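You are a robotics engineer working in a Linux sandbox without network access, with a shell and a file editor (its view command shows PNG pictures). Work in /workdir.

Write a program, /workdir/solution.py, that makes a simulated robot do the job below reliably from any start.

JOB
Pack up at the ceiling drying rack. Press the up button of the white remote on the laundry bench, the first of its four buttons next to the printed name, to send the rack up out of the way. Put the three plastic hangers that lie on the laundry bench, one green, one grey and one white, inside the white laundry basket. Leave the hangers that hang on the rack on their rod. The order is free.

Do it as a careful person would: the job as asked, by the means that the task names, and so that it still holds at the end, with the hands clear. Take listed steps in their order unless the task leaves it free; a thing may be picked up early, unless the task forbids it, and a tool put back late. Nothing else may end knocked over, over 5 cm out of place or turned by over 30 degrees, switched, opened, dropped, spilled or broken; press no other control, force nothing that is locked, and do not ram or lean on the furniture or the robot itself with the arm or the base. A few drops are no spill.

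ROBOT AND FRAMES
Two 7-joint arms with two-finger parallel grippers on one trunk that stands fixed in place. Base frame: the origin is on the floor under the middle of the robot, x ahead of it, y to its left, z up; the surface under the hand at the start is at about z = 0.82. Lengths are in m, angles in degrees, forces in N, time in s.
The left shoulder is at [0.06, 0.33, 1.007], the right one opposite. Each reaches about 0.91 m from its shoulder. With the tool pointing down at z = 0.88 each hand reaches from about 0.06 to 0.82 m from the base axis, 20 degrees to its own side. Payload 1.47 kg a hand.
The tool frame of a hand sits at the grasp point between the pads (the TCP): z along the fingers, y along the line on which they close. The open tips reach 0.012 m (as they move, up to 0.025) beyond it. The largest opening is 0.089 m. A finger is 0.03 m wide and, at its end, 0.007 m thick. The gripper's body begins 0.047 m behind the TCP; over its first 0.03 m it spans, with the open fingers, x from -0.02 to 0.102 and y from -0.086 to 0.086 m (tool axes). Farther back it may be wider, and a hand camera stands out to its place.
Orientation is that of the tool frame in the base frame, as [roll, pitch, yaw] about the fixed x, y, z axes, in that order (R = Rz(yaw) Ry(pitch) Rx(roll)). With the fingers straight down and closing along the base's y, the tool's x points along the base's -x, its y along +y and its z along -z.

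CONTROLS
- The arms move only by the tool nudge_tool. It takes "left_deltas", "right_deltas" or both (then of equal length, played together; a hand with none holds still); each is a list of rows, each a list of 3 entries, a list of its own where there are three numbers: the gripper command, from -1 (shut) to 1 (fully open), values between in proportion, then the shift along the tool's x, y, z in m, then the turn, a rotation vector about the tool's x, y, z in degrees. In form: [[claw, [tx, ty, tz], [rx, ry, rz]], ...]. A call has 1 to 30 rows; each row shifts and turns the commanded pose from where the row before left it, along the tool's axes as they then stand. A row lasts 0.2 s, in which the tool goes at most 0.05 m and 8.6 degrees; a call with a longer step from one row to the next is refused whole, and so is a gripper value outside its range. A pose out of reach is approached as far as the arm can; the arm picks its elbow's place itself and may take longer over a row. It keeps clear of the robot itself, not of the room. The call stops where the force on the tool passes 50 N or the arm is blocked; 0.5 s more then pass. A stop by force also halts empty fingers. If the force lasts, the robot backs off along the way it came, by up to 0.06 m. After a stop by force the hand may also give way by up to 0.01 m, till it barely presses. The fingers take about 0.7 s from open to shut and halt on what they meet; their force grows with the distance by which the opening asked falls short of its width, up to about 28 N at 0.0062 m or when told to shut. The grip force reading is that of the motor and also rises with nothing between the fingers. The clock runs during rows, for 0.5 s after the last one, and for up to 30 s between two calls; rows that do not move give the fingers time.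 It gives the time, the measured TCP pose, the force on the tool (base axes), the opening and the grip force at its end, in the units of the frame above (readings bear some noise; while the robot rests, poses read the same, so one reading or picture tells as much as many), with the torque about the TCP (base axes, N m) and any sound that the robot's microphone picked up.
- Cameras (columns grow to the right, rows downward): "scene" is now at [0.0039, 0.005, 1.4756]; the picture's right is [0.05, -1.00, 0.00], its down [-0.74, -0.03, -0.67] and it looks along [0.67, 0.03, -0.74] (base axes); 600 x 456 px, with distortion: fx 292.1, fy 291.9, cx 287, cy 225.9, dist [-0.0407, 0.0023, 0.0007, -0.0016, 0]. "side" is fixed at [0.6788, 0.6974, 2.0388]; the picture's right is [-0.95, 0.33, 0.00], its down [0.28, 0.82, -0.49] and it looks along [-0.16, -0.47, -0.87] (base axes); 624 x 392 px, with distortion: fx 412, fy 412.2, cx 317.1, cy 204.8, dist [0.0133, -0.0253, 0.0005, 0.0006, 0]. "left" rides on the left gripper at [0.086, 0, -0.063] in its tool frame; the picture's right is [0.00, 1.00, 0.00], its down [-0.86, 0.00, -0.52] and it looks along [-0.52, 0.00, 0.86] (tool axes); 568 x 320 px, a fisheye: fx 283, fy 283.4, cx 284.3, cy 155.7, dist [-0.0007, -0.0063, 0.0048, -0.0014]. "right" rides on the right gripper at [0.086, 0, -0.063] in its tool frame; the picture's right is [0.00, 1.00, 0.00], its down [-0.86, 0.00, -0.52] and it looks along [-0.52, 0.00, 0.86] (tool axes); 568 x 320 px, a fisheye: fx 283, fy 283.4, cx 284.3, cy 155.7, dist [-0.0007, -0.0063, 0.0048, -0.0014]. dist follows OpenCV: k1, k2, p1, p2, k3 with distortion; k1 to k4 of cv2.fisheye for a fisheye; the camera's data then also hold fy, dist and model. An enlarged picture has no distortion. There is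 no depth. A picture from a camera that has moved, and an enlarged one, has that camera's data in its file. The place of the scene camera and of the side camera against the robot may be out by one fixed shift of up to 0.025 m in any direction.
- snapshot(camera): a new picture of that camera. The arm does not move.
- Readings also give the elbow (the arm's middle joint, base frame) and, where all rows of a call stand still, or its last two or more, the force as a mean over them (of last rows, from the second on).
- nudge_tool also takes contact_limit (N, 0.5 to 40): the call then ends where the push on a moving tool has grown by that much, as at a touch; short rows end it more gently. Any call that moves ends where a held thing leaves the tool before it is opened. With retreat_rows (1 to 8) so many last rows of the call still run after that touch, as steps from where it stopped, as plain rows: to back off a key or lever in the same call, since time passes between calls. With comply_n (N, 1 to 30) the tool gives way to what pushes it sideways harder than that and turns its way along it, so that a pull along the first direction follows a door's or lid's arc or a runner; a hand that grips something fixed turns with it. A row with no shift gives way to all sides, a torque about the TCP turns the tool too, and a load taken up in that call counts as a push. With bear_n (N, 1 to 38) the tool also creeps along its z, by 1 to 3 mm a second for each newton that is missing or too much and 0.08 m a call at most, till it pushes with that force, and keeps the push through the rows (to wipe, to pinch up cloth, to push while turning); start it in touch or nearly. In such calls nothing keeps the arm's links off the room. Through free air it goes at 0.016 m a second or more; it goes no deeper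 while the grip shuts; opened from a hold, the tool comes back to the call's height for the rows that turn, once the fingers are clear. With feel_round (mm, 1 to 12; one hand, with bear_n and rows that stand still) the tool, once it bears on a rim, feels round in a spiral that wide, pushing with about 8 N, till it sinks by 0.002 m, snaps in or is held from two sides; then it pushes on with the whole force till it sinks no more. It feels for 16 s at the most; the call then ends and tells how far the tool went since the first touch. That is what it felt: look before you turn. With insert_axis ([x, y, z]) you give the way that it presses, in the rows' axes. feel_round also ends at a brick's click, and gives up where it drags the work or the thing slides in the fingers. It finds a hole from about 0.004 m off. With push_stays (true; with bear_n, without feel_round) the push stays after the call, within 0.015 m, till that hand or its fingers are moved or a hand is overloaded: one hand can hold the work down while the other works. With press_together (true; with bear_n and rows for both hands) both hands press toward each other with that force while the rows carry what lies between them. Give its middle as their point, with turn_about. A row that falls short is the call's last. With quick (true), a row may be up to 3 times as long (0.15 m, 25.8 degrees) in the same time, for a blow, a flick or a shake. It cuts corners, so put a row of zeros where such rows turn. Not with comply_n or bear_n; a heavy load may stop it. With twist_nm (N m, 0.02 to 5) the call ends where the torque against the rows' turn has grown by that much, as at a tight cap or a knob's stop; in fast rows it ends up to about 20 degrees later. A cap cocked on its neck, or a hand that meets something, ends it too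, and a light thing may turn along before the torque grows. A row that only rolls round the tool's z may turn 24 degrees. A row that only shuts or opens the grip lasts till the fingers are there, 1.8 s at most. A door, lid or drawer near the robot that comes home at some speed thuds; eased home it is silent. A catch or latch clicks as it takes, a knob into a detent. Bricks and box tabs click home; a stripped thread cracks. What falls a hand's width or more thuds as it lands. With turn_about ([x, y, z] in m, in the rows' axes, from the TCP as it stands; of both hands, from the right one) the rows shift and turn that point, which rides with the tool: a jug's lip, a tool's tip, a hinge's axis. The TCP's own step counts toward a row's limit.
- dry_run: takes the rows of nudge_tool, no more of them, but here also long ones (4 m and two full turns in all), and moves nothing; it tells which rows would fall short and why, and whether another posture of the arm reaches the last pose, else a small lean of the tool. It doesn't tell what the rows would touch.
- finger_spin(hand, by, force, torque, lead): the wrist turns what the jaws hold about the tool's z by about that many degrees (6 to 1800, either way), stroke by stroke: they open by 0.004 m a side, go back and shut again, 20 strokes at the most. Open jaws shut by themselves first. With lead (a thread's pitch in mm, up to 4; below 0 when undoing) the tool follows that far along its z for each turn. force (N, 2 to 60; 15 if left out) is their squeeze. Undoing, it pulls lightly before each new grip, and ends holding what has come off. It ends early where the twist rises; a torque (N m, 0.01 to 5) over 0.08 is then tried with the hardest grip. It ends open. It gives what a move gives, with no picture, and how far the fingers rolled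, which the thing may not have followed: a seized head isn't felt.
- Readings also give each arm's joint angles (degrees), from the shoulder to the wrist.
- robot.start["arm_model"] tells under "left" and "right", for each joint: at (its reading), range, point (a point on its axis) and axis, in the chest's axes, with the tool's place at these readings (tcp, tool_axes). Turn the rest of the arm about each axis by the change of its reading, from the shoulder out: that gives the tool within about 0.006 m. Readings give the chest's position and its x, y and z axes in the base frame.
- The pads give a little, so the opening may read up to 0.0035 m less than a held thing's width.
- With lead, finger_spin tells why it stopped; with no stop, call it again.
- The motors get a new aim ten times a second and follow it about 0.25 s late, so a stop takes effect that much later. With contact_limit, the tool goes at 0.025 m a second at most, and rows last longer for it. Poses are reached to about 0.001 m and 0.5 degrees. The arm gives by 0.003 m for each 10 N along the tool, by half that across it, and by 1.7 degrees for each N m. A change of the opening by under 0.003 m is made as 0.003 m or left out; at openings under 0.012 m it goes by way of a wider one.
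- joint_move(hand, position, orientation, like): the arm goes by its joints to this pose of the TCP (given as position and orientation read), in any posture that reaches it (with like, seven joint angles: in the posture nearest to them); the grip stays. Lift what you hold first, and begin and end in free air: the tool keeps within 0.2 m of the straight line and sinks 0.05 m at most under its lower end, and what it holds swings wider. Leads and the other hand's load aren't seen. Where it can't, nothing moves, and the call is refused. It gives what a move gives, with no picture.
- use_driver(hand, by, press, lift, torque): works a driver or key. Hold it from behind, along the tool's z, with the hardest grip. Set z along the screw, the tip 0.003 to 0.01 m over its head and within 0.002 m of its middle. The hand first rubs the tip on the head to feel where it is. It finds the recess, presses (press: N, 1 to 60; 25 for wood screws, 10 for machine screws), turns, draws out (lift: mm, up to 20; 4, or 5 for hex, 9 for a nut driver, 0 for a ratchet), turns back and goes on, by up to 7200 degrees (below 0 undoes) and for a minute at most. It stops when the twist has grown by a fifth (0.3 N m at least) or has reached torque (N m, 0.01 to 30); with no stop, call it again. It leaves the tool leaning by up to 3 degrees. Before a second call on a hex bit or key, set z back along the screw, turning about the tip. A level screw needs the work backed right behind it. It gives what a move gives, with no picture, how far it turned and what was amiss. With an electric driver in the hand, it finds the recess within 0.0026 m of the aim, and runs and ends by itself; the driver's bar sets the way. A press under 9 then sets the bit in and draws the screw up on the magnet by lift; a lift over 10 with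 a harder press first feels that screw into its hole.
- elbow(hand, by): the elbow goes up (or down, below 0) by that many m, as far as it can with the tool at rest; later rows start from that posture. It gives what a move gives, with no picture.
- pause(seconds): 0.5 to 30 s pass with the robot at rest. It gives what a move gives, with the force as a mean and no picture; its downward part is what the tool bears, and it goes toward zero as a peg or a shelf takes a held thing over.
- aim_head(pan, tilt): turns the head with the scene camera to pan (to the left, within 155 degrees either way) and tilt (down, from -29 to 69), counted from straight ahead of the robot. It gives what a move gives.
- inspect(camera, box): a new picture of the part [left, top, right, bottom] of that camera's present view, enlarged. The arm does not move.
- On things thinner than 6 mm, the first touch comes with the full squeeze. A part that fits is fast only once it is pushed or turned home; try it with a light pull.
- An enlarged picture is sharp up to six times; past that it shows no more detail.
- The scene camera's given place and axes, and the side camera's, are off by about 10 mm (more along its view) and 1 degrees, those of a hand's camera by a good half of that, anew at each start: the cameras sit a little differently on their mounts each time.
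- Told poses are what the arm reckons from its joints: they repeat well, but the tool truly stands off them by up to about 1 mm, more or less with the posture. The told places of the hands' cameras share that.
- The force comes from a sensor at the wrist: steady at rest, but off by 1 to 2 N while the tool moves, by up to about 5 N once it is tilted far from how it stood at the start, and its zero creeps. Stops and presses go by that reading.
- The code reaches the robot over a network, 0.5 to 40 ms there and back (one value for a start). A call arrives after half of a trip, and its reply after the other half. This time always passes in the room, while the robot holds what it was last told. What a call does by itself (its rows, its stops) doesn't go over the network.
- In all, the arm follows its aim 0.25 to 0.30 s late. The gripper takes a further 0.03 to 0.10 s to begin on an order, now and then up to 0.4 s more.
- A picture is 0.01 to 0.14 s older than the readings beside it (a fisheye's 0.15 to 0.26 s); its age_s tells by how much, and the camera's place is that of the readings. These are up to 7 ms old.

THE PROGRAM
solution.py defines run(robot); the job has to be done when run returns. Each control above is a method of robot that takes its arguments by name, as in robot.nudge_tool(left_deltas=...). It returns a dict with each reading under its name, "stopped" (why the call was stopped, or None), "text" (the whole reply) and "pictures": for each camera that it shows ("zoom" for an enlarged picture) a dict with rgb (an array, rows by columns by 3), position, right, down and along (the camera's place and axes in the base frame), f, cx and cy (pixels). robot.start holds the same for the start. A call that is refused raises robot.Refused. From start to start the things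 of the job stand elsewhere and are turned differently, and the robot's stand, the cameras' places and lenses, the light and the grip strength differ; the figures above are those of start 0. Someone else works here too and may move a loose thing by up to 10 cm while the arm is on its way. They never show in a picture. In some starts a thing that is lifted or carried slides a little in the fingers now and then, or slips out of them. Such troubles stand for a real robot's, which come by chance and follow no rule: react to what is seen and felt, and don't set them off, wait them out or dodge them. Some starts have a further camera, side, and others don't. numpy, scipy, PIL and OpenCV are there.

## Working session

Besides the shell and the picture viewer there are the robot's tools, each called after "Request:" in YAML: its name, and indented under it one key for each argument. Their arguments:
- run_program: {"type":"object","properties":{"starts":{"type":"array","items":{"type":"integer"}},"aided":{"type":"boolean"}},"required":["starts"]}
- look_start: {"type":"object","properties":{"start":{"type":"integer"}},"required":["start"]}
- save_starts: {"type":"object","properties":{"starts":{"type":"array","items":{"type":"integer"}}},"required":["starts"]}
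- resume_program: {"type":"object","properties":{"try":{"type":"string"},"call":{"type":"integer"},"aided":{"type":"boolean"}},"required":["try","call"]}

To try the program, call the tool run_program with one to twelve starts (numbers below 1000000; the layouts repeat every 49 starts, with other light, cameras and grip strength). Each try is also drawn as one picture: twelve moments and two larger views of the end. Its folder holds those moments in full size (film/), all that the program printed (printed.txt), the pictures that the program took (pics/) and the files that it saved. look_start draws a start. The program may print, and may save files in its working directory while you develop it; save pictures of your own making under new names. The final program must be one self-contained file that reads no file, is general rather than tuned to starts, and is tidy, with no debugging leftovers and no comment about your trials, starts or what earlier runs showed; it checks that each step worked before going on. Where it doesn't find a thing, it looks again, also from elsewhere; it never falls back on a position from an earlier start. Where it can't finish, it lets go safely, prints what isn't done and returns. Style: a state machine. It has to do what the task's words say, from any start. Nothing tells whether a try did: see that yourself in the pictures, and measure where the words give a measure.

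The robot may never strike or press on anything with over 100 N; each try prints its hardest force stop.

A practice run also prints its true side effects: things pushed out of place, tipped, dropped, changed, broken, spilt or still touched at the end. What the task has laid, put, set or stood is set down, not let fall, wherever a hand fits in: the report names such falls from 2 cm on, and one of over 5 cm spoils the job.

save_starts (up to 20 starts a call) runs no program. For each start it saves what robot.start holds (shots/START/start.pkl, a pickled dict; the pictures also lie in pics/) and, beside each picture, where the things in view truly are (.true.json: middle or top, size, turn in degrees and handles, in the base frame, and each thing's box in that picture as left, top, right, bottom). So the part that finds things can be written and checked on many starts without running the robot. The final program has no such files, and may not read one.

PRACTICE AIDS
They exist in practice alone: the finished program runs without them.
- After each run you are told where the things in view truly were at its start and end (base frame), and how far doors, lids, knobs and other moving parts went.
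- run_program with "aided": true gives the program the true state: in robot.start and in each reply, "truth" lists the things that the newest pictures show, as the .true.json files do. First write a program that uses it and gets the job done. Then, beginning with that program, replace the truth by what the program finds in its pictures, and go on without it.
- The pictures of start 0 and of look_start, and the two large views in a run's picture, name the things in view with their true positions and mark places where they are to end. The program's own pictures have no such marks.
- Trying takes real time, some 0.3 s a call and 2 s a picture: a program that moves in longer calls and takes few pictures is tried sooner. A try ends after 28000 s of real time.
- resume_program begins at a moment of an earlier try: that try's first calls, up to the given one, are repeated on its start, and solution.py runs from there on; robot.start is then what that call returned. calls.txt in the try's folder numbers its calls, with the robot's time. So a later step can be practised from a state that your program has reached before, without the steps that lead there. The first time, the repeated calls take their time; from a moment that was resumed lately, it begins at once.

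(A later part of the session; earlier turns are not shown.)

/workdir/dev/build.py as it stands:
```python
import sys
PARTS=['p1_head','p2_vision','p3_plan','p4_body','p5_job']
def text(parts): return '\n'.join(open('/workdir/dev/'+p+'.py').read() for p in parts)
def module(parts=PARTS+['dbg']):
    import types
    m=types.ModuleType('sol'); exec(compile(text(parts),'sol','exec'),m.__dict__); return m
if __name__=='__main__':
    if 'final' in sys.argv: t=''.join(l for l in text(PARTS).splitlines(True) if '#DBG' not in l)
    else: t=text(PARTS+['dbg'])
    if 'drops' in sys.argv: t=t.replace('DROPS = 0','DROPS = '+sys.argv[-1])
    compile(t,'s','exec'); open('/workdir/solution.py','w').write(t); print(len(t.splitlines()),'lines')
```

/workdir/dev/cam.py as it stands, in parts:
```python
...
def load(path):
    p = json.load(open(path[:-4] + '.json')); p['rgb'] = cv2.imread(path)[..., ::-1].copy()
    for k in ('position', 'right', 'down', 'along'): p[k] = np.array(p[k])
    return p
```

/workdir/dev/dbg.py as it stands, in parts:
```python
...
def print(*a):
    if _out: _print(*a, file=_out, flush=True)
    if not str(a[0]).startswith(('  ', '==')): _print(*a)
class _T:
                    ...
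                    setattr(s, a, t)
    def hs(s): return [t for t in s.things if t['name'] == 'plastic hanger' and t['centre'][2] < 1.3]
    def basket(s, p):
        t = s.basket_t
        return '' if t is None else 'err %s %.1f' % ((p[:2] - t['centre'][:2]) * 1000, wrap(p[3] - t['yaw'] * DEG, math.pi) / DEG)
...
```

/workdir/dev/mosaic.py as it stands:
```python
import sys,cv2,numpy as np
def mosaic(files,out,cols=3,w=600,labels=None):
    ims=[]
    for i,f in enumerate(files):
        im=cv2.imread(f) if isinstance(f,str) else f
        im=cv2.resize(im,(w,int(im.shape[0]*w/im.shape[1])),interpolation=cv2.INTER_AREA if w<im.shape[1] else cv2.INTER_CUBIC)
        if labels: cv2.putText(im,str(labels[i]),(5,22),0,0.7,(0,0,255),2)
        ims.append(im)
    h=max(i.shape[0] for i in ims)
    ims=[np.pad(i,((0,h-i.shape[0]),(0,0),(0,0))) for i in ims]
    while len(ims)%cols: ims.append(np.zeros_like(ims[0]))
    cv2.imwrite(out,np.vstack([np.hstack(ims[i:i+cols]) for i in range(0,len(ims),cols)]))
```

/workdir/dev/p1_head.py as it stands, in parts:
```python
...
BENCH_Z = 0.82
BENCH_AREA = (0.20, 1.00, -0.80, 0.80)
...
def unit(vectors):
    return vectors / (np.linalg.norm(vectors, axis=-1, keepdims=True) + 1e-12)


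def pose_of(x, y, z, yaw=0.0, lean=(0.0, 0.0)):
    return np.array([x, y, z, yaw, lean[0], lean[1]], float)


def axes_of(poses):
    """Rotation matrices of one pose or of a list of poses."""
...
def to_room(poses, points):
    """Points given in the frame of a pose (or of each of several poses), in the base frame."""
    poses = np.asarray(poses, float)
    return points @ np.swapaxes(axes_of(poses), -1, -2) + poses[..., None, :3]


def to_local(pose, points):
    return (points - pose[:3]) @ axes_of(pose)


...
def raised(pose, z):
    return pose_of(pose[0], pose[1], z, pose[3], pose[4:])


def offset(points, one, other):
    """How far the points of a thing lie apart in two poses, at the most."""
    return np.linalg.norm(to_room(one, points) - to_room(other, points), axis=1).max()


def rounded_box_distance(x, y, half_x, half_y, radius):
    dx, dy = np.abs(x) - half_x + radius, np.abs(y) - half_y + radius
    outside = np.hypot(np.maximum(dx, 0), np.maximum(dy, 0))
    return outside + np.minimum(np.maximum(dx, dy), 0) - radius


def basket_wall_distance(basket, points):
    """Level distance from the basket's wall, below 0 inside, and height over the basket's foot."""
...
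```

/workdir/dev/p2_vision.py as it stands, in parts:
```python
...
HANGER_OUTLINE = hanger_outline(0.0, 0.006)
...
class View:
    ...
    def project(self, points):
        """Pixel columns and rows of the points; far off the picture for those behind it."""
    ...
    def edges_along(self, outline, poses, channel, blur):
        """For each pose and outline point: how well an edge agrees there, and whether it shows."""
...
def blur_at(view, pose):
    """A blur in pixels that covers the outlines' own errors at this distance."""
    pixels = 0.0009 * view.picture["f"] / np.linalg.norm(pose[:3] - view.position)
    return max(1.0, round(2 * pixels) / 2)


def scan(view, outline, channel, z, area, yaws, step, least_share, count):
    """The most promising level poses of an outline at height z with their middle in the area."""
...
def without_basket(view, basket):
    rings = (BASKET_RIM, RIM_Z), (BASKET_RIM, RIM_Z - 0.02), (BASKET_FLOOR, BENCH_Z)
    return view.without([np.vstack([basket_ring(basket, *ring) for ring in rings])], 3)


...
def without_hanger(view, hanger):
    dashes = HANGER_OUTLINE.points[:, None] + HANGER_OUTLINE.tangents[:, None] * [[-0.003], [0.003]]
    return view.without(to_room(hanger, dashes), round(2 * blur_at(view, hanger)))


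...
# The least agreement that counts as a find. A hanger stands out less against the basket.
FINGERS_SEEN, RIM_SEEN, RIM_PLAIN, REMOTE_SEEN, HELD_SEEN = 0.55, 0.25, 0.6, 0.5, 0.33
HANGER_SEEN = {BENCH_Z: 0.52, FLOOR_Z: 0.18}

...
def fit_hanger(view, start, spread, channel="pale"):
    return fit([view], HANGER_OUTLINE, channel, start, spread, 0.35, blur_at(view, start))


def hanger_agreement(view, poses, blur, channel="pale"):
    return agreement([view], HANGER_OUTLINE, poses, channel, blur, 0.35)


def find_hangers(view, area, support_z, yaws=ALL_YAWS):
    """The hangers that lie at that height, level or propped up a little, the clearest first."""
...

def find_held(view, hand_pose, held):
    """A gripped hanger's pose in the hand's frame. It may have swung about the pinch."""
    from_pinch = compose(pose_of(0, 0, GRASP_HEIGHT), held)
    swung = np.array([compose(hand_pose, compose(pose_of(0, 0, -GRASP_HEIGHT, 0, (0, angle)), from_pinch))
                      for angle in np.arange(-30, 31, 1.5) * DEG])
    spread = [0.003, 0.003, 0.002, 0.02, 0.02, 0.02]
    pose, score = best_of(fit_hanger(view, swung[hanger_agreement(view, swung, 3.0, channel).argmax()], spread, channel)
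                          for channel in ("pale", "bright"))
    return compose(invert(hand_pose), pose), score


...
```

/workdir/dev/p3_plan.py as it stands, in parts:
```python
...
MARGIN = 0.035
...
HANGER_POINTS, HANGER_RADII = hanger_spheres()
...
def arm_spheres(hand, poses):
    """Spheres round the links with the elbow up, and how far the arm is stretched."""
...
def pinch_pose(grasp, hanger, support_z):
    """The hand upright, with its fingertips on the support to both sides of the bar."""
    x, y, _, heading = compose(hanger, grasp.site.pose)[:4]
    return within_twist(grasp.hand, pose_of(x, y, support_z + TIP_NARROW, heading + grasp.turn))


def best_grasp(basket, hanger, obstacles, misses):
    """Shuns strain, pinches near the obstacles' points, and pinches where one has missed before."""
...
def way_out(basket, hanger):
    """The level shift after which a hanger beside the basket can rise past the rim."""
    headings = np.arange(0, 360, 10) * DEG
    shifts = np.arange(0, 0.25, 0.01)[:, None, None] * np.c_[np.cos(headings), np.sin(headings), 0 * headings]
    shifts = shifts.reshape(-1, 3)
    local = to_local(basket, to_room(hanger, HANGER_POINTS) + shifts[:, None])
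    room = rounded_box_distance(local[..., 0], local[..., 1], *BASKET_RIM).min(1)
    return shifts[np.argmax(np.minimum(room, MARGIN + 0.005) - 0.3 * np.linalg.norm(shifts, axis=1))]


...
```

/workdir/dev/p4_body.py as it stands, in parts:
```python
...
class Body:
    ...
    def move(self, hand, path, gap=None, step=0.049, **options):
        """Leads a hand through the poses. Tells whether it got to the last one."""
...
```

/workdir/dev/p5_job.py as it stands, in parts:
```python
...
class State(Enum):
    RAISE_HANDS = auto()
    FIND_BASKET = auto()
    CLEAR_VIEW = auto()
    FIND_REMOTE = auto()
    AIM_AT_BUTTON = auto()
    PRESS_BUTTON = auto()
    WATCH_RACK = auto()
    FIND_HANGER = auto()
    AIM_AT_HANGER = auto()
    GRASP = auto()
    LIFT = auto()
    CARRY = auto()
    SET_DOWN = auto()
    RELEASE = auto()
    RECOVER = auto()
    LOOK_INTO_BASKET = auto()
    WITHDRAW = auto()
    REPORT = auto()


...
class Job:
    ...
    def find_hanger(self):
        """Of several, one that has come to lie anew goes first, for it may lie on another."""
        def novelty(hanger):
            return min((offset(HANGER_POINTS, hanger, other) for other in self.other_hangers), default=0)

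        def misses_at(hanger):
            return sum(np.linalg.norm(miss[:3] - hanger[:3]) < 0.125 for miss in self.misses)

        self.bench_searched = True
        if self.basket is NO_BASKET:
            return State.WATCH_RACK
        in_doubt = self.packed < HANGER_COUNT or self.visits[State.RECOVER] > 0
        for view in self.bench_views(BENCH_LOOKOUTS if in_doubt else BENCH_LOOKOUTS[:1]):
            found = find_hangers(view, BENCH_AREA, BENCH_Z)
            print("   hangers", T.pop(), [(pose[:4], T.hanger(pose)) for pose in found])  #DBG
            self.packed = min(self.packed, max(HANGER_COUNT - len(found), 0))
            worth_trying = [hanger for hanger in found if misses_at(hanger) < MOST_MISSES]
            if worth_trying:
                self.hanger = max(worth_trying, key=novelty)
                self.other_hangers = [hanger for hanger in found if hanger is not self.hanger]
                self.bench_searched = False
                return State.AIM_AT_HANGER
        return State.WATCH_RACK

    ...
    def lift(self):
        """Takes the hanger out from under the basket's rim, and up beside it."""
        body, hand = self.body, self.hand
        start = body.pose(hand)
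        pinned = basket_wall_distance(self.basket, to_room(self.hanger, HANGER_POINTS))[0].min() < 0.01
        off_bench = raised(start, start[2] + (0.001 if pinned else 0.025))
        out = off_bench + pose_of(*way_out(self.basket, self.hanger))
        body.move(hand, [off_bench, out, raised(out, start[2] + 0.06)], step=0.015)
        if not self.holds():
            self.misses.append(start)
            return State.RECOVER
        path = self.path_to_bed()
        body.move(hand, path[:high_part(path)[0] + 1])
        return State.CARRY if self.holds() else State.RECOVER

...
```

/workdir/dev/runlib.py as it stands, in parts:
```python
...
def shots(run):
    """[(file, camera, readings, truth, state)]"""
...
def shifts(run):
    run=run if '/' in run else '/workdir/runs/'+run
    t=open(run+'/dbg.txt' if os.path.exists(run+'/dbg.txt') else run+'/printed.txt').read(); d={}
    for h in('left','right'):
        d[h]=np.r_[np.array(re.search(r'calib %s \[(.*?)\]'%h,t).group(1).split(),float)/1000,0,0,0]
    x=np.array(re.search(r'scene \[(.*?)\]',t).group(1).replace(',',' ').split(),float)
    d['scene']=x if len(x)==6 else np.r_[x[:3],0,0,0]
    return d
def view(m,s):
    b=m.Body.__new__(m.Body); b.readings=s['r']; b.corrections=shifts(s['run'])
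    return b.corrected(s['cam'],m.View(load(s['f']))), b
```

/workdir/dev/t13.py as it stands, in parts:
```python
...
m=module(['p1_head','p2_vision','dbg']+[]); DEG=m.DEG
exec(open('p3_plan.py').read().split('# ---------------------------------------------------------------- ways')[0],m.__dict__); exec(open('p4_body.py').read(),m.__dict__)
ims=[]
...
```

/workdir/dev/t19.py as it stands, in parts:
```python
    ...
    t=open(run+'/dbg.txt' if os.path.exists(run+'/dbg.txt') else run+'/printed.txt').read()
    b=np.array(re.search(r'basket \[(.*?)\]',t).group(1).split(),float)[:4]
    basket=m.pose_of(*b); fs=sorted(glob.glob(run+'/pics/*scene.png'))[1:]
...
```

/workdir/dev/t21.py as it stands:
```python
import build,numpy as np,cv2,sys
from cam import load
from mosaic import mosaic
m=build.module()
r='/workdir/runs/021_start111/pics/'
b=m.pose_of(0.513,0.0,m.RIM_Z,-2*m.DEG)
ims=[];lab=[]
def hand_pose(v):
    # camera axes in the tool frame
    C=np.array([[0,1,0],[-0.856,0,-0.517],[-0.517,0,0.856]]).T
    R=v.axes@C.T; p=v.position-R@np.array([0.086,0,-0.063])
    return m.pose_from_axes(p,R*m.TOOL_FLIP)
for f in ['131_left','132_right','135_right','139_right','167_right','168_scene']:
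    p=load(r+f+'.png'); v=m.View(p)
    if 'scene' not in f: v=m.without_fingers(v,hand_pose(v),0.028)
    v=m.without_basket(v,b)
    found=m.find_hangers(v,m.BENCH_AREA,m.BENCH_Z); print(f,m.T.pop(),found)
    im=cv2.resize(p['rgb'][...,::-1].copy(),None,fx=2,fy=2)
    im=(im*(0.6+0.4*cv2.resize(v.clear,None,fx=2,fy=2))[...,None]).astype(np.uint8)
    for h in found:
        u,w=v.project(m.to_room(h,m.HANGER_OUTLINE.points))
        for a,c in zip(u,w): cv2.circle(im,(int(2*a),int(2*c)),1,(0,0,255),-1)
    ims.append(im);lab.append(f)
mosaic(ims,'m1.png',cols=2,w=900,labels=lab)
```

View /workdir/dev/m1.png

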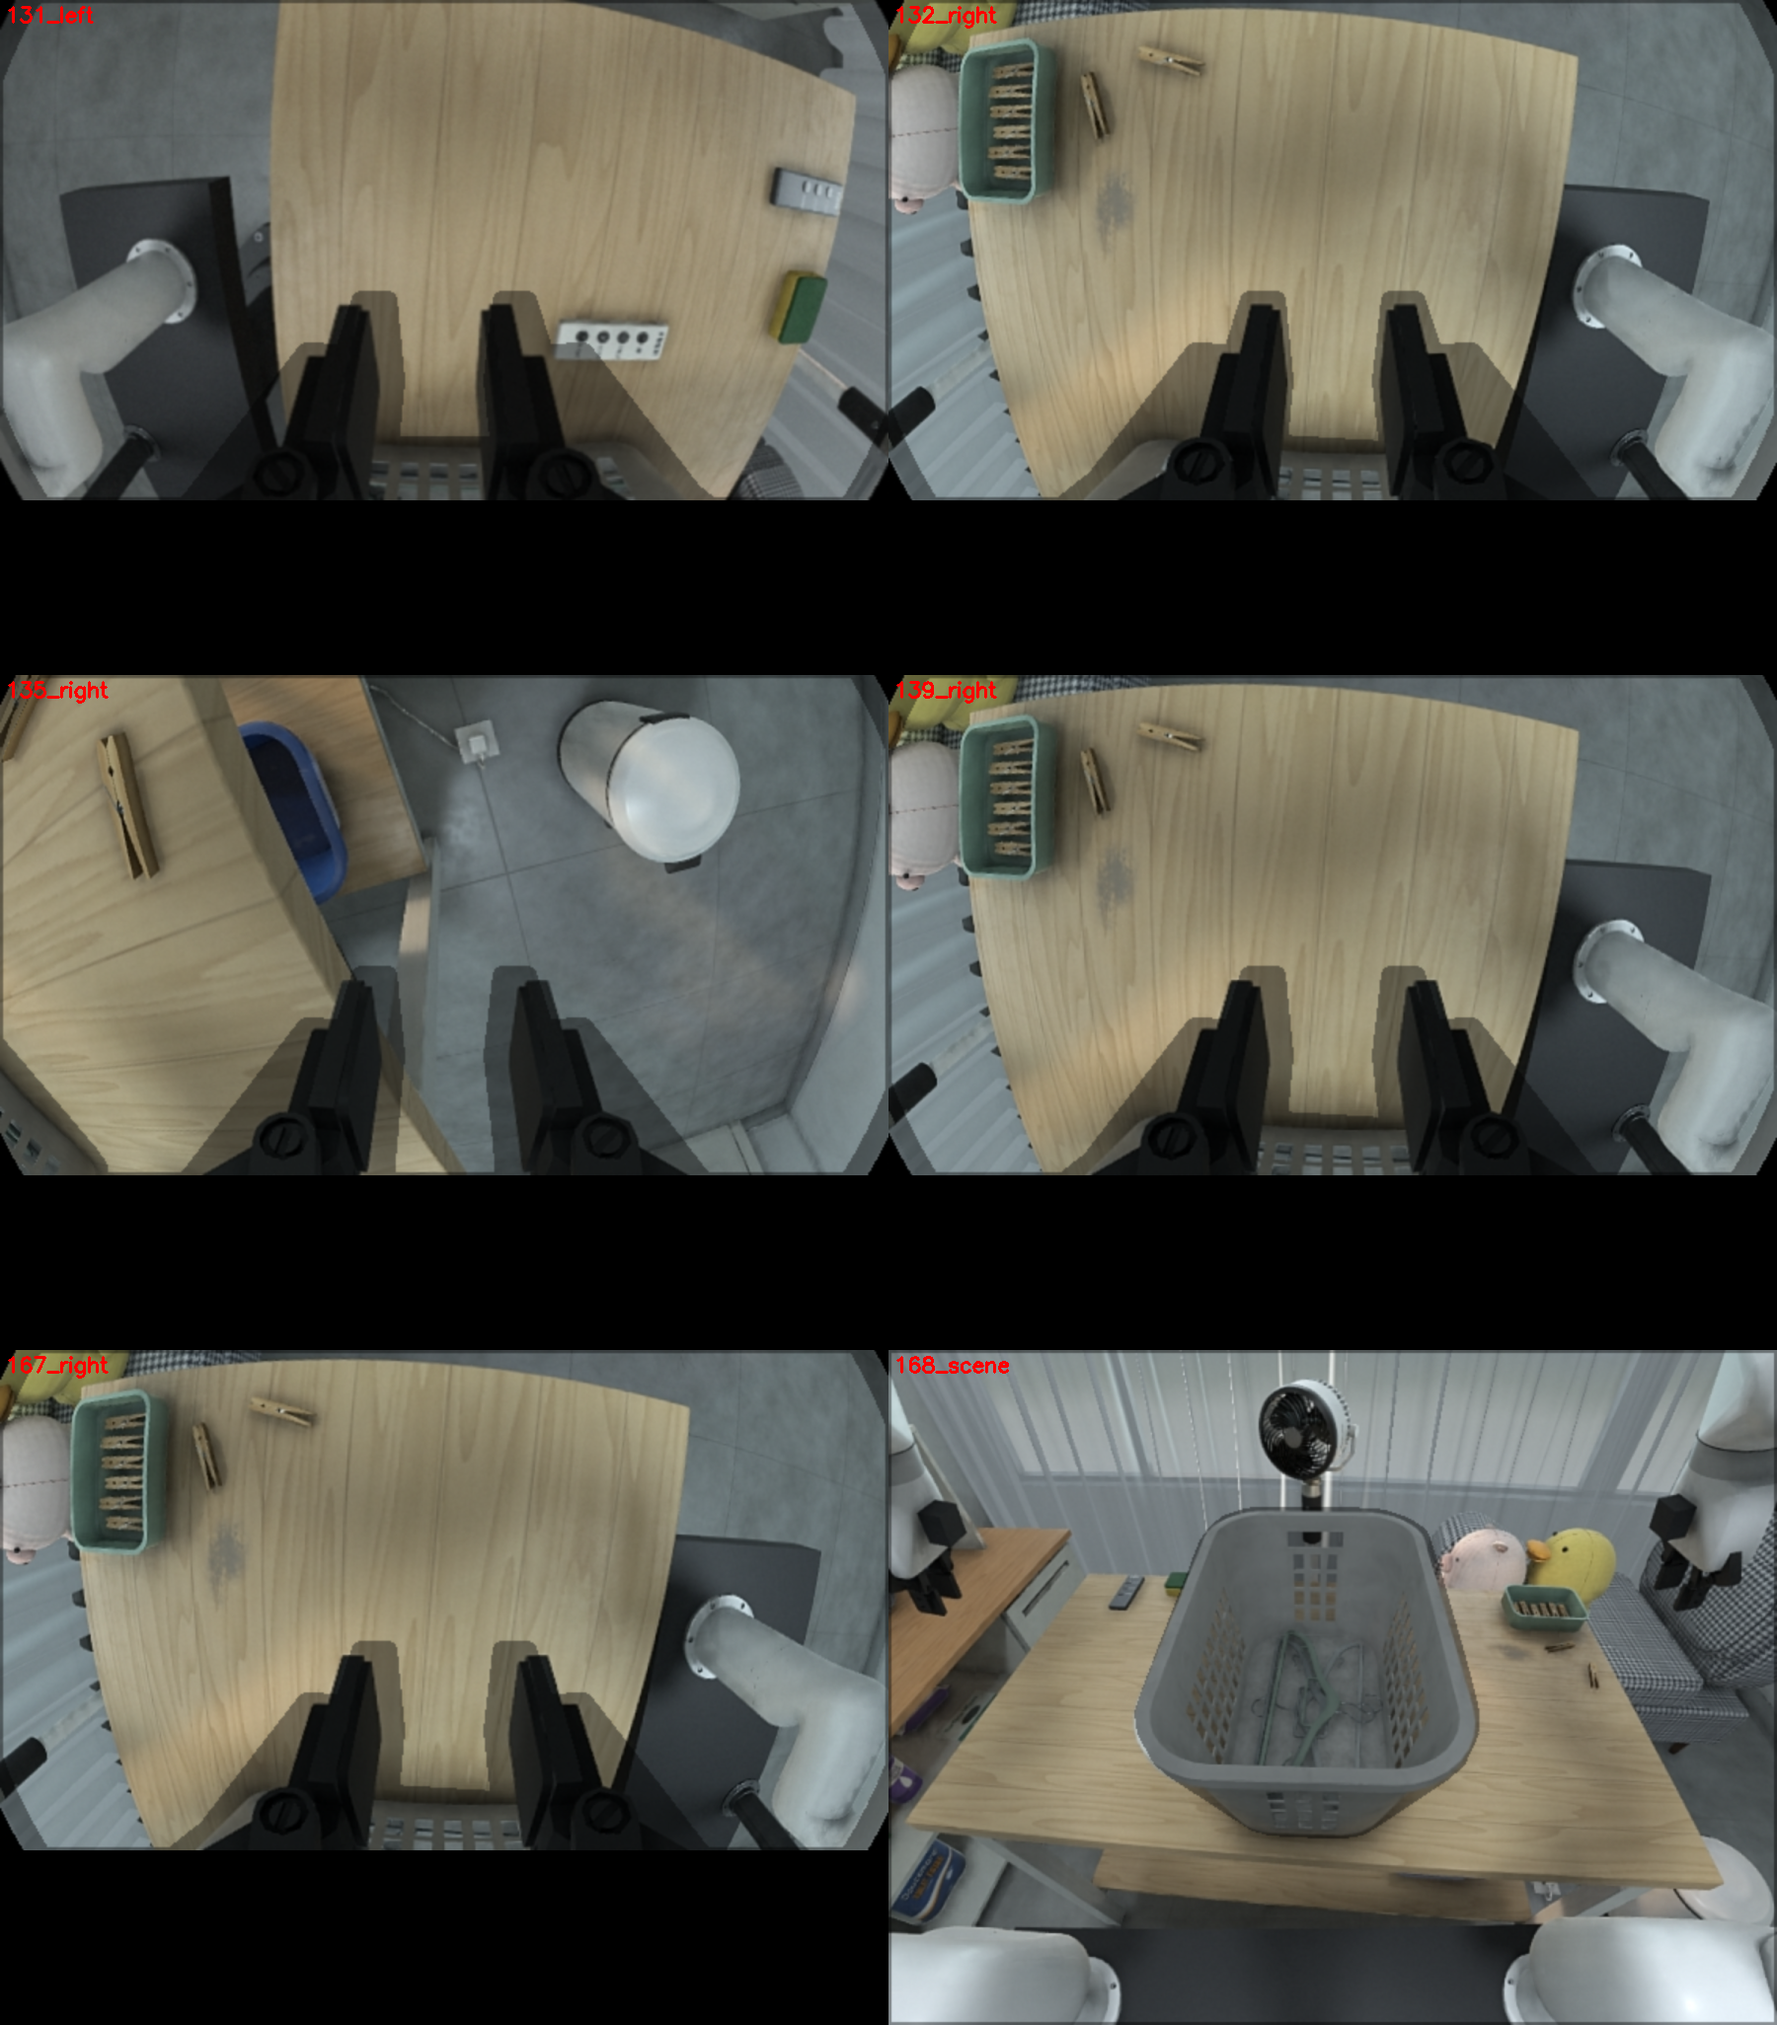

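```bash
cd /workdir/dev; cat > t22.py <<'E'
import build,numpy as np,cv2,sys,glob,pickle,re
import runlib
from cam import load
m=build.module()
O=m.HANGER_OUTLINE
aim=O.points+0.008*np.cross([0,0,1.],O.tangents)
P=(np.linalg.norm(aim[:,None]-O.points,axis=2)+(O.tangents@O.tangents.T>0)).argmin(1)
def paired(view,pose):
    a,s=view.edges_along(O,pose,'pale',m.blur_at(view,pose))
    return float(np.minimum(a[0],a[0,P]).sum()/max(s.sum(),0.35*len(P))), float(s.mean())
def cands(view,area,yaws):
    out=[]
    for start in m.scan(view,m.HANGER_ROUGH_OUTLINE,'pale',m.BENCH_Z+0.003,area,yaws,0.005,0.4,6):
        pose,score=m.fit_hanger(view,start,[0.004,0.004,0,0.025,0,0])
        if score>0.36:
            p2,b=m.fit_hanger(view,m.raised(pose,pose[2]+0.006),[0.005,0.005,0.005,0.025,0.04,0.04])
            out.append((p2,b) if b>score+0.06 else (pose,score))
    res=[]
    for pose,_ in sorted(out,key=lambda p:-p[1]):
        sc=float(m.hanger_agreement(view,pose,m.blur_at(view,pose))[0]); res.append((pose,sc,*paired(view,pose)))
        if sc>0.56: view=m.without_hanger(view,pose)
    return res
if __name__=='__main__':
    runs=[r for r in sorted(glob.glob('/workdir/runs/01[678]_*')) if not r.endswith('_start23')][int(sys.argv[1])::2]
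    R=[]
    for run in runs:
        t=open(run+'/dbg.txt').read()
        bk=np.array(re.search(r'basket \[(.*?)\]',t).group(1).split(),float); basket=m.pose_of(*bk)
        for s in runlib.shots(run):
            if s['state'] not in('FIND_HANGER','AIM_AT_HANGER'): continue
            if s['state']=='AIM_AT_HANGER' and s['cam']=='scene': continue
            v,b=runlib.view(m,s); v=m.without_basket(v,basket)
            tr=[m.pose_of(*t['centre'],t['yaw']*m.DEG) for t in s['truth'] if t['name']=='plastic hanger' and t['centre'][2]<0.87]
            for pose,sc,pr,sh in cands(v,m.BENCH_AREA,m.ALL_YAWS):
                d=min([m.offset(m.HANGER_POINTS,pose,h) for h in tr],default=9)
                dc=min([np.linalg.norm(pose[:3]-h[:3]) for h in tr],default=9)
                if sc>0.3: R.append((s['f'],s['state'],s['cam'],pose,sc,pr,sh,d,dc))
        pickle.dump(R,open('/tmp/t22_%s.pkl'%sys.argv[1],'wb'))
E
(OMP_NUM_THREADS=1 timeout 560 python t22.py 0 & OMP_NUM_THREADS=1 timeout 560 python t22.py 1; wait); python - <<'E'
import pickle,numpy as np
R=pickle.load(open('/tmp/t22_0.pkl','rb'))+pickle.load(open('/tmp/t22_1.pkl','rb'))
print(len(R),len({r[0].split('/')[3] for r in R}))
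for st,cam in(('FIND_HANGER','hand'),('FIND_HANGER','scene'),('AIM_AT_HANGER','hand')):
    S=[r for r in R if r[1]==st and (r[2]=='scene')==(cam=='scene')]
    T=np.array([r[4:7] for r in S if r[8]<0.025]); F=np.array([r[4:7] for r in S if r[8]>=0.025])
    print(st,cam,'true',len(T),'false',len(F))
    if len(T): print('  true pct 0,2,5,25,50',np.percentile(T,[0,2,5,25,50],axis=0).round(2).T.tolist())
    if len(F): print('  false pct 50,95,100',np.percentile(F,[50,95,100],axis=0).round(2).T.tolist())
print('low true'); 
for r in sorted([r for r in R if r[8]<0.025],key=lambda r:r[5])[:15]: print(r[0][14:],r[1],np.round(r[4:],2))
print('high false')
for r in sorted([r for r in R if r[8]>=0.025],key=lambda r:-r[5])[:15]: print(r[0][14:],r[1],r[3][:4].round(2),np.round(r[4:],2))
E
```

```text
597 17
FIND_HANGER hand true 97 false 157
  true pct 0,2,5,25,50 [[0.59, 0.62, 0.71, 0.76, 0.77], [0.49, 0.5, 0.59, 0.67, 0.69], [0.66, 0.72, 0.74, 0.8, 0.85]]
  false pct 50,95,100 [[0.38, 0.44, 0.49], [-0.02, 0.01, 0.29], [0.43, 0.47, 0.49]]
FIND_HANGER scene true 206 false 32
  true pct 0,2,5,25,50 [[0.56, 0.56, 0.58, 0.64, 0.68], [0.41, 0.47, 0.48, 0.56, 0.61], [0.26, 0.51, 0.62, 0.72, 0.82]]
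  false pct 50,95,100 [[0.37, 0.39, 0.39], [0.22, 0.29, 0.29], [0.36, 0.57, 0.57]]
AIM_AT_HANGER hand true 97 false 8
  true pct 0,2,5,25,50 [[0.45, 0.5, 0.52, 0.62, 0.71], [0.24, 0.26, 0.29, 0.44, 0.53], [0.28, 0.32, 0.33, 0.44, 0.46]]
  false pct 50,95,100 [[0.42, 0.44, 0.44], [0.24, 0.28, 0.29], [0.34, 0.39, 0.42]]
low true
018_start39/pics/073_right.png AIM_AT_HANGER [0.45 0.24 0.28 0.01 0.01]
017_start34/pics/077_right.png AIM_AT_HANGER [0.53 0.26 0.33 0.01 0.  ]
018_start40/pics/101_right.png AIM_AT_HANGER [0.5  0.26 0.34 0.01 0.  ]
017_start34/pics/121_right.png AIM_AT_HANGER [0.51 0.28 0.31 0.   0.  ]
016_start26/pics/077_right.png AIM_AT_HANGER [0.53 0.28 0.32 0.01 0.  ]
017_start28/pics/142_right.png AIM_AT_HANGER [0.52 0.29 0.42 0.01 0.01]
017_start28/pics/078_right.png AIM_AT_HANGER [0.51 0.3  0.33 0.01 0.  ]
017_start28/pics/121_right.png AIM_AT_HANGER [0.49 0.3  0.32 0.01 0.  ]
018_start38/pics/079_right.png AIM_AT_HANGER [0.55 0.31 0.32 0.01 0.01]
017_start30/pics/125_right.png AIM_AT_HANGER [0.58 0.34 0.38 0.01 0.  ]
017_start30/pics/102_right.png AIM_AT_HANGER [0.57 0.34 0.41 0.01 0.  ]
016_start25/pics/078_right.png AIM_AT_HANGER [0.56 0.35 0.33 0.01 0.  ]
018_start37/pics/078_right.png AIM_AT_HANGER [0.57 0.35 0.37 0.01 0.  ]
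017_start28/pics/099_right.png AIM_AT_HANGER [0.53 0.36 0.41 0.01 0.  ]
016_start3/pics/078_right.png AIM_AT_HANGER [0.58 0.36 0.35 0.   0.  ]
high false
018_start40/pics/043_left.png FIND_HANGER [0.49 0.24 0.82 1.56] [0.35 0.29 0.29 0.62 0.22]
018_start36/pics/153_scene.png FIND_HANGER [ 0.34 -0.07  0.82  4.79] [0.37 0.29 0.54 0.44 0.18]
018_start36/pics/166_scene.png FIND_HANGER [ 0.34 -0.08  0.82  4.79] [0.38 0.29 0.55 0.44 0.18]
018_start36/pics/154_scene.png FIND_HANGER [ 0.34 -0.06  0.82  4.79] [0.37 0.29 0.53 0.44 0.17]
018_start36/pics/125_scene.png FIND_HANGER [ 0.34 -0.09  0.82  4.79] [0.38 0.29 0.55 0.44 0.19]
018_start36/pics/166_scene.png FIND_HANGER [ 0.34 -0.09  0.82  4.79] [0.38 0.29 0.55 0.44 0.19]
018_start36/pics/169_scene.png FIND_HANGER [ 0.34 -0.07  0.82  4.79] [0.37 0.29 0.54 0.44 0.18]
018_start38/pics/079_right.png AIM_AT_HANGER [ 0.66 -0.43  0.82  1.26] [0.44 0.29 0.35 0.41 0.1 ]
018_start36/pics/163_scene.png FIND_HANGER [ 0.34 -0.07  0.82  4.79] [0.38 0.29 0.54 0.44 0.18]
018_start36/pics/153_scene.png FIND_HANGER [ 0.34 -0.1   0.82  4.79] [0.38 0.29 0.57 0.44 0.19]
018_start36/pics/124_scene.png FIND_HANGER [ 0.34 -0.08  0.82  4.79] [0.37 0.28 0.55 0.44 0.18]
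018_start36/pics/169_scene.png FIND_HANGER [ 0.34 -0.1   0.82  4.78] [0.38 0.28 0.57 0.44 0.19]
018_start36/pics/160_scene.png FIND_HANGER [ 0.34 -0.06  0.82  4.78] [0.37 0.28 0.53 0.44 0.17]
018_start36/pics/163_scene.png FIND_HANGER [ 0.34 -0.1   0.82  4.79] [0.37 0.27 0.57 0.44 0.19]
018_start36/pics/160_scene.png FIND_HANGER [ 0.34 -0.09  0.82  4.79] [0.37 0.27 0.57 0.44 0.19]
```

```bash
cd /workdir/dev; python - <<'E'
import glob,re,numpy as np
S=[]
for f in sorted(glob.glob('/workdir/runs/0*/dbg.txt')):
    if not re.search(r'runs/0(1[6-9]|2)',f): continue
    for l in open(f):
        if l.startswith('   site'):
            sc=re.search(r'\] [\d.]+ \[(.*?)\]',l).group(1).split(',')
            S.append((max([float(x) for x in sc if x.strip()],default=0),f.split('/')[3],l[:60]))
S.sort(); print(len(S),np.percentile([s[0] for s in S],[0,5,10,25,50]))
for s in S[:14]: print(s)
E
cat > t23.py <<'E'
import t22,runlib,pickle,numpy as np,cv2
from mosaic import mosaic
m=t22.m
R=pickle.load(open('/tmp/t22_0.pkl','rb'))+pickle.load(open('/tmp/t22_1.pkl','rb'))
ims=[];lab=[]
for r in sorted([r for r in R if r[8]<0.025],key=lambda r:r[5])[:4]:
    run=r[0].split('/pics')[0]; s=[s for s in runlib.shots(run) if s['f']==r[0]][0]; v,b=runlib.view(m,s)
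    im=cv2.resize(v.picture['rgb'][...,::-1].copy(),None,fx=2,fy=2,interpolation=cv2.INTER_CUBIC)
    a,sh=v.edges_along(m.HANGER_OUTLINE,r[3],'pale',m.blur_at(v,r[3]))
    u,w=v.project(m.to_room(r[3],m.HANGER_OUTLINE.points))
    for x,y,q,k in zip(u,w,a[0],sh[0]):
        if k>0.5: cv2.circle(im,(int(2*x+.5),int(2*y+.5)),3,(0,255,0) if q>0.5 else (0,0,255),-1)
    ims.append(im); lab.append(r[0][14:]); print(r[3], m.blur_at(v,r[3]))
mosaic(ims,'m1.png',cols=2,w=900,labels=lab)
E
python t23.py
```

```text
110 [0.6    0.66   0.67   0.7025 0.73  ]
(0.6, '019_start43', '   site [ 0.    -0.104] 0 [0.6, 0.0, 0.0, 0.0] [(array([ 0.5')
(0.62, '016_start20', '   site [ 0.094 -0.027] 3.141592653589793 [0.62, 0.0, 0.0] [')
(0.64, '018_start36', '   site [ 0.094 -0.027] 0 [0.64, 0.0, 0.0] [(array([ 0.37 , ')
(0.65, '016_start25', '   site [ 0.094 -0.027] 0 [0.65, 0.0, 0.0] [(array([ 0.457, ')
(0.66, '018_start36', '   site [-0.094 -0.027] 3.141592653589793 [0.66, 0.0, 0.0] [')
(0.66, '019_start42', '   site [-0.094 -0.027] 3.141592653589793 [0.66, 0.0, 0.0] [')
(0.66, '019_start43', '   site [ 0.    -0.104] 3.141592653589793 [0.66, 0.0, 0.0, 0')
(0.66, '020_start46', '   site [-0.094 -0.027] 3.141592653589793 [0.66, 0.0, 0.0] [')
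(0.67, '017_start29', '   site [ 0.094 -0.027] 0 [0.67, 0.0, 0.0] [(array([ 0.441, ')
(0.67, '017_start31', '   site [ 0.094 -0.027] 0 [0.67, 0.0, 0.0] [(array([ 0.473, ')
(0.67, '018_start36', '   site [-0.094 -0.027] 3.141592653589793 [0.67, 0.0, 0.0] [')
(0.67, '018_start39', '   site [ 0.094 -0.027] 0 [0.67, 0.0] [(array([0.446, 0.486,')
(0.68, '017_start29', '   site [-0.094 -0.027] 3.141592653589793 [0.68, 0.0, 0.0] [')
(0.68, '017_start31', '   site [-0.094 -0.027] 3.141592653589793 [0.68, 0.0] [(arra')
[ 0.727 -0.339  0.823  4.798  0.     0.   ] 1.0
[ 0.719 -0.42   0.823  4.752  0.     0.   ] 1.0
[ 0.729 -0.41   0.823  4.714  0.     0.   ] 1.0
[ 0.718 -0.418  0.823  4.759  0.     0.   ] 1.0
```

View /workdir/dev/m1.png

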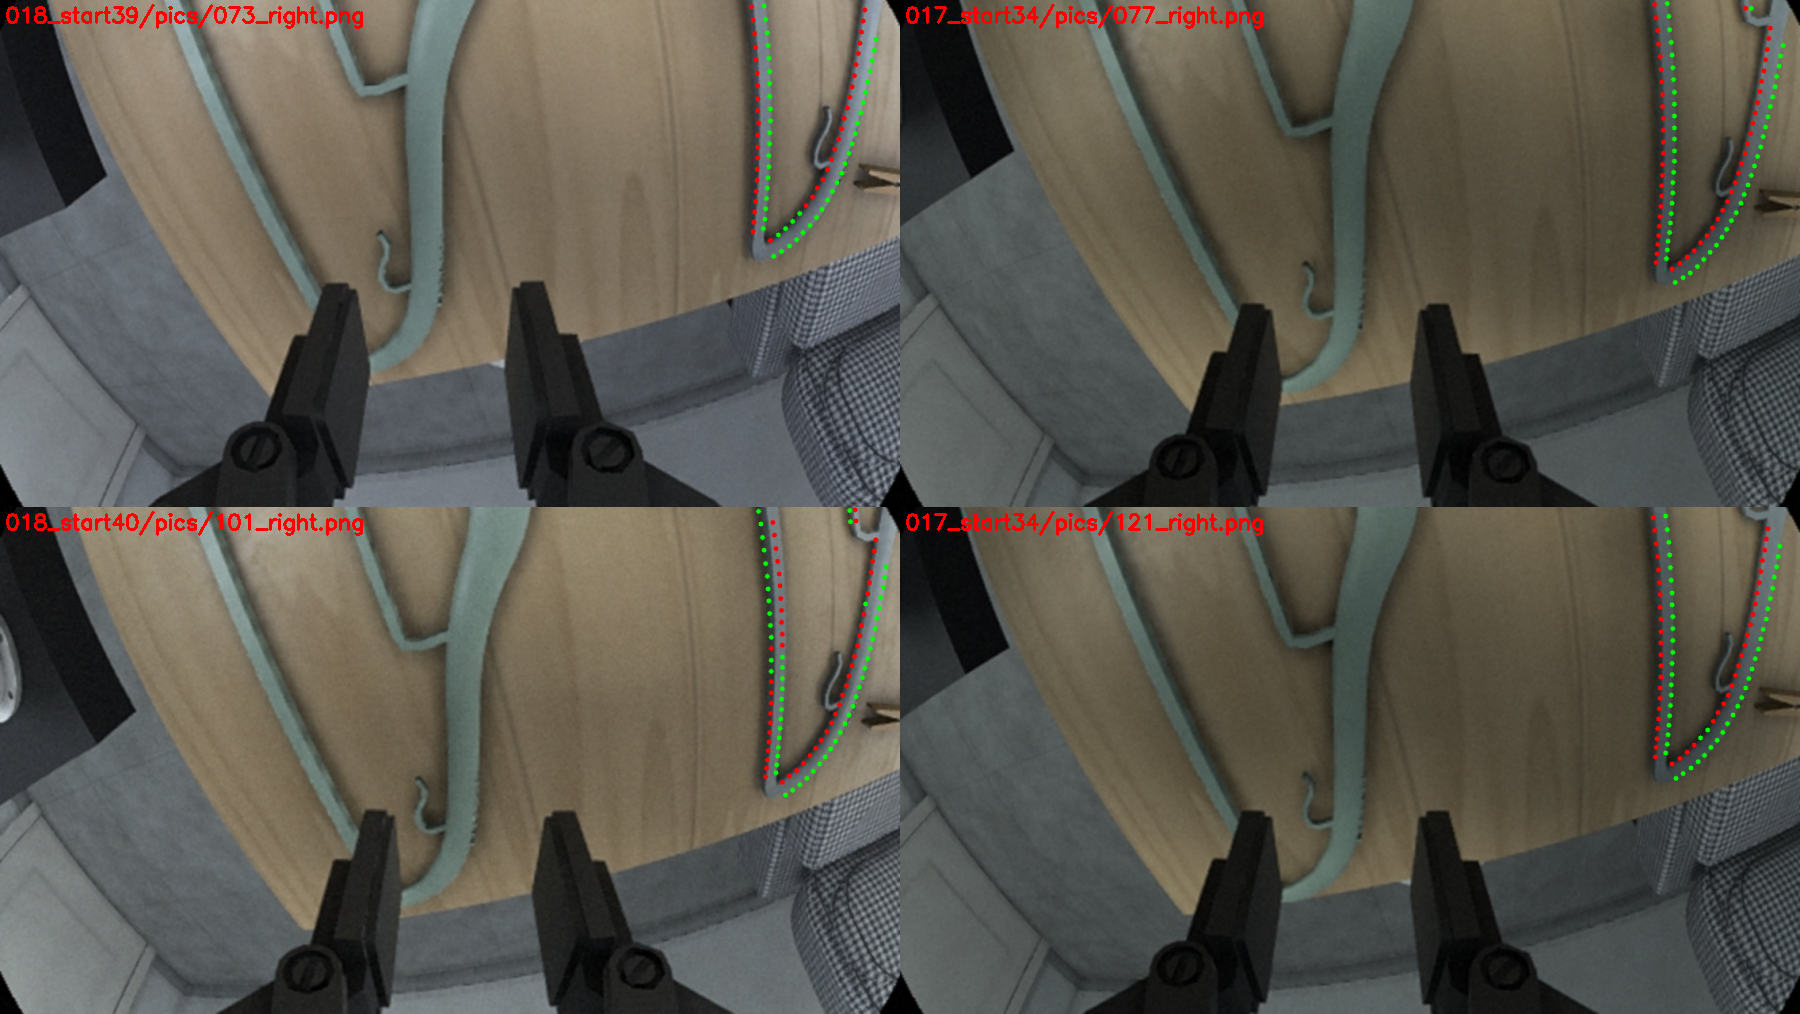

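```bash
cd /workdir/dev; python - <<'E'
def sub(f,a,b):
    t=open(f).read(); assert t.count(a)==1,(f,a,t.count(a)); open(f,'w').write(t.replace(a,b))
sub('p2_vision.py','''FINGERS_SEEN, RIM_SEEN, RIM_PLAIN, REMOTE_SEEN, HELD_SEEN = 0.55, 0.25, 0.6, 0.5, 0.33
''','''FINGERS_SEEN, RIM_SEEN, RIM_PLAIN, REMOTE_SEEN, HELD_SEEN, BARS_SEEN = 0.55, 0.25, 0.6, 0.5, 0.33, 0.25
''')
sub('p2_vision.py','''def find_held(''','''def has_bars(view, hanger):
    """Whether both edges of the bars show, which tells a hanger from a lone edge such as the bench's."""
    points, tangents = HANGER_OUTLINE.points, HANGER_OUTLINE.tangents
    across = points + 0.008 * np.cross([0.0, 0.0, 1.0], tangents)
    opposite = np.argmin(np.linalg.norm(across[:, None] - points, axis=2) + (tangents @ tangents.T > 0), axis=1)
    agrees, shows = view.edges_along(HANGER_OUTLINE, hanger, "pale", blur_at(view, hanger))
    return np.minimum(agrees, agrees[:, opposite]).sum() > BARS_SEEN * shows.sum()


def find_held(''')
sub('p5_job.py','''            found = find_hangers(view, BENCH_AREA, BENCH_Z)
''','''            found = [hanger for hanger in find_hangers(view, BENCH_AREA, BENCH_Z) if has_bars(view, hanger)]
''')
sub('p3_plan.py','''    """The level shift after which a hanger beside the basket can rise past the rim."""
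''','''    """The level shift after which a hanger can rise past the rim. One along its length sweeps the least."""
''')
sub('p3_plan.py','''    return shifts[np.argmax(np.minimum(room, MARGIN + 0.005) - 0.3 * np.linalg.norm(shifts, axis=1))]
''','''    sweep = np.linalg.norm(shifts @ axes_of(hanger) * [1, 2, 1], axis=1)
    return shifts[np.argmax(np.minimum(room, MARGIN + 0.005) - 0.3 * sweep)]
''')
sub('p5_job.py','''        """Takes the hanger out from under the basket's rim, and up beside it."""
        body, hand = self.body, self.hand
        start = body.pose(hand)
        pinned = basket_wall_distance(self.basket, to_room(self.hanger, HANGER_POINTS))[0].min() < 0.01
        off_bench = raised(start, start[2] + (0.001 if pinned else 0.025))
        out = off_bench + pose_of(*way_out(self.basket, self.hanger))
        body.move(hand, [off_bench, out, raised(out, start[2] + 0.06)], step=0.015)
''','''        """Draws the hanger just off the basket's wall, over what lies near, and out from under the rim."""
        body, hand = self.body, self.hand
        start, shift = body.pose(hand), way_out(self.basket, self.hanger)
        to_wall = basket_wall_distance(self.basket, to_room(self.hanger, HANGER_POINTS))[0].min()
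        free, out = start + pose_of(*unit(shift) * max(0.015 - to_wall, 0)), start + pose_of(*shift)
        vias = [raised(pose, start[2] + height) for pose, height in ((free, 0.001), (free, 0.035), (out, 0.07))]
        body.move(hand, vias, step=0.015)
''')
E
python - <<'E'
import build,data,numpy as np,pickle
m=build.module()
for n in (0,1,9,17,19,20,46):
    s,th=data.get(n); x,y,yaw=data.basket(th); b=m.pose_of(x,y,m.RIM_Z,yaw*m.DEG)
    out=[]
    for t in th:
        if t['name']=='plastic hanger' and t['centre'][2]<1.0:
            h=m.pose_of(*t['centre'],t['yaw']*m.DEG); sh=m.way_out(b,h)
            loc=m.to_local(b,m.to_room(h,m.HANGER_POINTS)+sh); room=m.rounded_box_distance(loc[:,0],loc[:,1],*m.BASKET_RIM).min()
            g=m.best_grasp(b,h,np.empty((0,3)),[]); p=m.pinch_pose(g,h,m.BENCH_Z); o=m.raised(p+m.pose_of(*sh),p[2]+0.07)
            out.append('%s room %.3f stretch %.3f->%.3f'%(np.round(sh[:2],2),room,m.arm_spheres(g.hand,p[None])[2][0],m.arm_spheres(g.hand,o[None])[2][0]))
    print(n,round(yaw),out)
E
sed -i 's/found=m.find_hangers(v,m.BENCH_AREA,m.BENCH_Z); print(f,m.T.pop(),found)/m.HANGER_SEEN[m.BENCH_Z]=0.45; found=m.find_hangers(v,m.BENCH_AREA,m.BENCH_Z); print(f,m.T.pop(),[(h[:4],m.has_bars(v,h)) for h in found])/' t21.py; python t21.py
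```

```text
0 6 ['[-0.   -0.01] room 0.042 stretch 0.387->0.412', '[-0.   -0.01] room 0.042 stretch 0.591->0.608', '[0. 0.] room 0.039 stretch 0.352->0.375']
1 -1 ['[-0.   -0.01] room 0.043 stretch 0.377->0.402', '[-0.   -0.02] room 0.044 stretch 0.592->0.611', '[0. 0.] room 0.039 stretch 0.457->0.475']
9 23 ['[-0.   -0.11] room 0.040 stretch 0.347->0.411', '[ 0.02 -0.09] room 0.039 stretch 0.563->0.611', '[0. 0.] room 0.159 stretch 0.346->0.370']
17 -7 ['[0. 0.] room 0.062 stretch 0.288->0.316', '[0. 0.] room 0.048 stretch 0.531->0.547', '[0.01 0.03] room 0.040 stretch 0.434->0.468']
19 -2 ['[-0.   -0.02] room 0.043 stretch 0.382->0.412', '[-0.   -0.03] room 0.045 stretch 0.591->0.615', '[0. 0.] room 0.048 stretch 0.438->0.456']
20 27 ['[-0.   -0.11] room 0.042 stretch 0.393->0.466', '[0. 0.] room 0.068 stretch 0.611->0.625', '[0. 0.] room 0.175 stretch 0.375->0.397']
46 -7 ['[0. 0.] room 0.062 stretch 0.359->0.381', '[0. 0.] room 0.047 stretch 0.560->0.575', '[0.01 0.03] room 0.041 stretch 0.429->0.461']
131_left [0.35, 0.35, 0.33, 0.32] []
132_right [0.5, 0.08, 0.26, 0.2, 0.31, 0.34] [(array([ 0.635, -0.767,  0.823,  3.054]), np.False_)]
135_right [] []
139_right [0.5, 0.07, 0.18, 0.15, 0.25, 0.25] [(array([ 0.572, -0.761,  0.823,  3.054]), np.False_)]
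167_right [0.5, 0.17, 0.24, 0.24, 0.27, 0.32] [(array([ 0.637, -0.767,  0.823,  3.053]), np.False_)]
168_scene [] []
```

```bash
cd /workdir/dev; python build.py
```

```text
1273 lines
```

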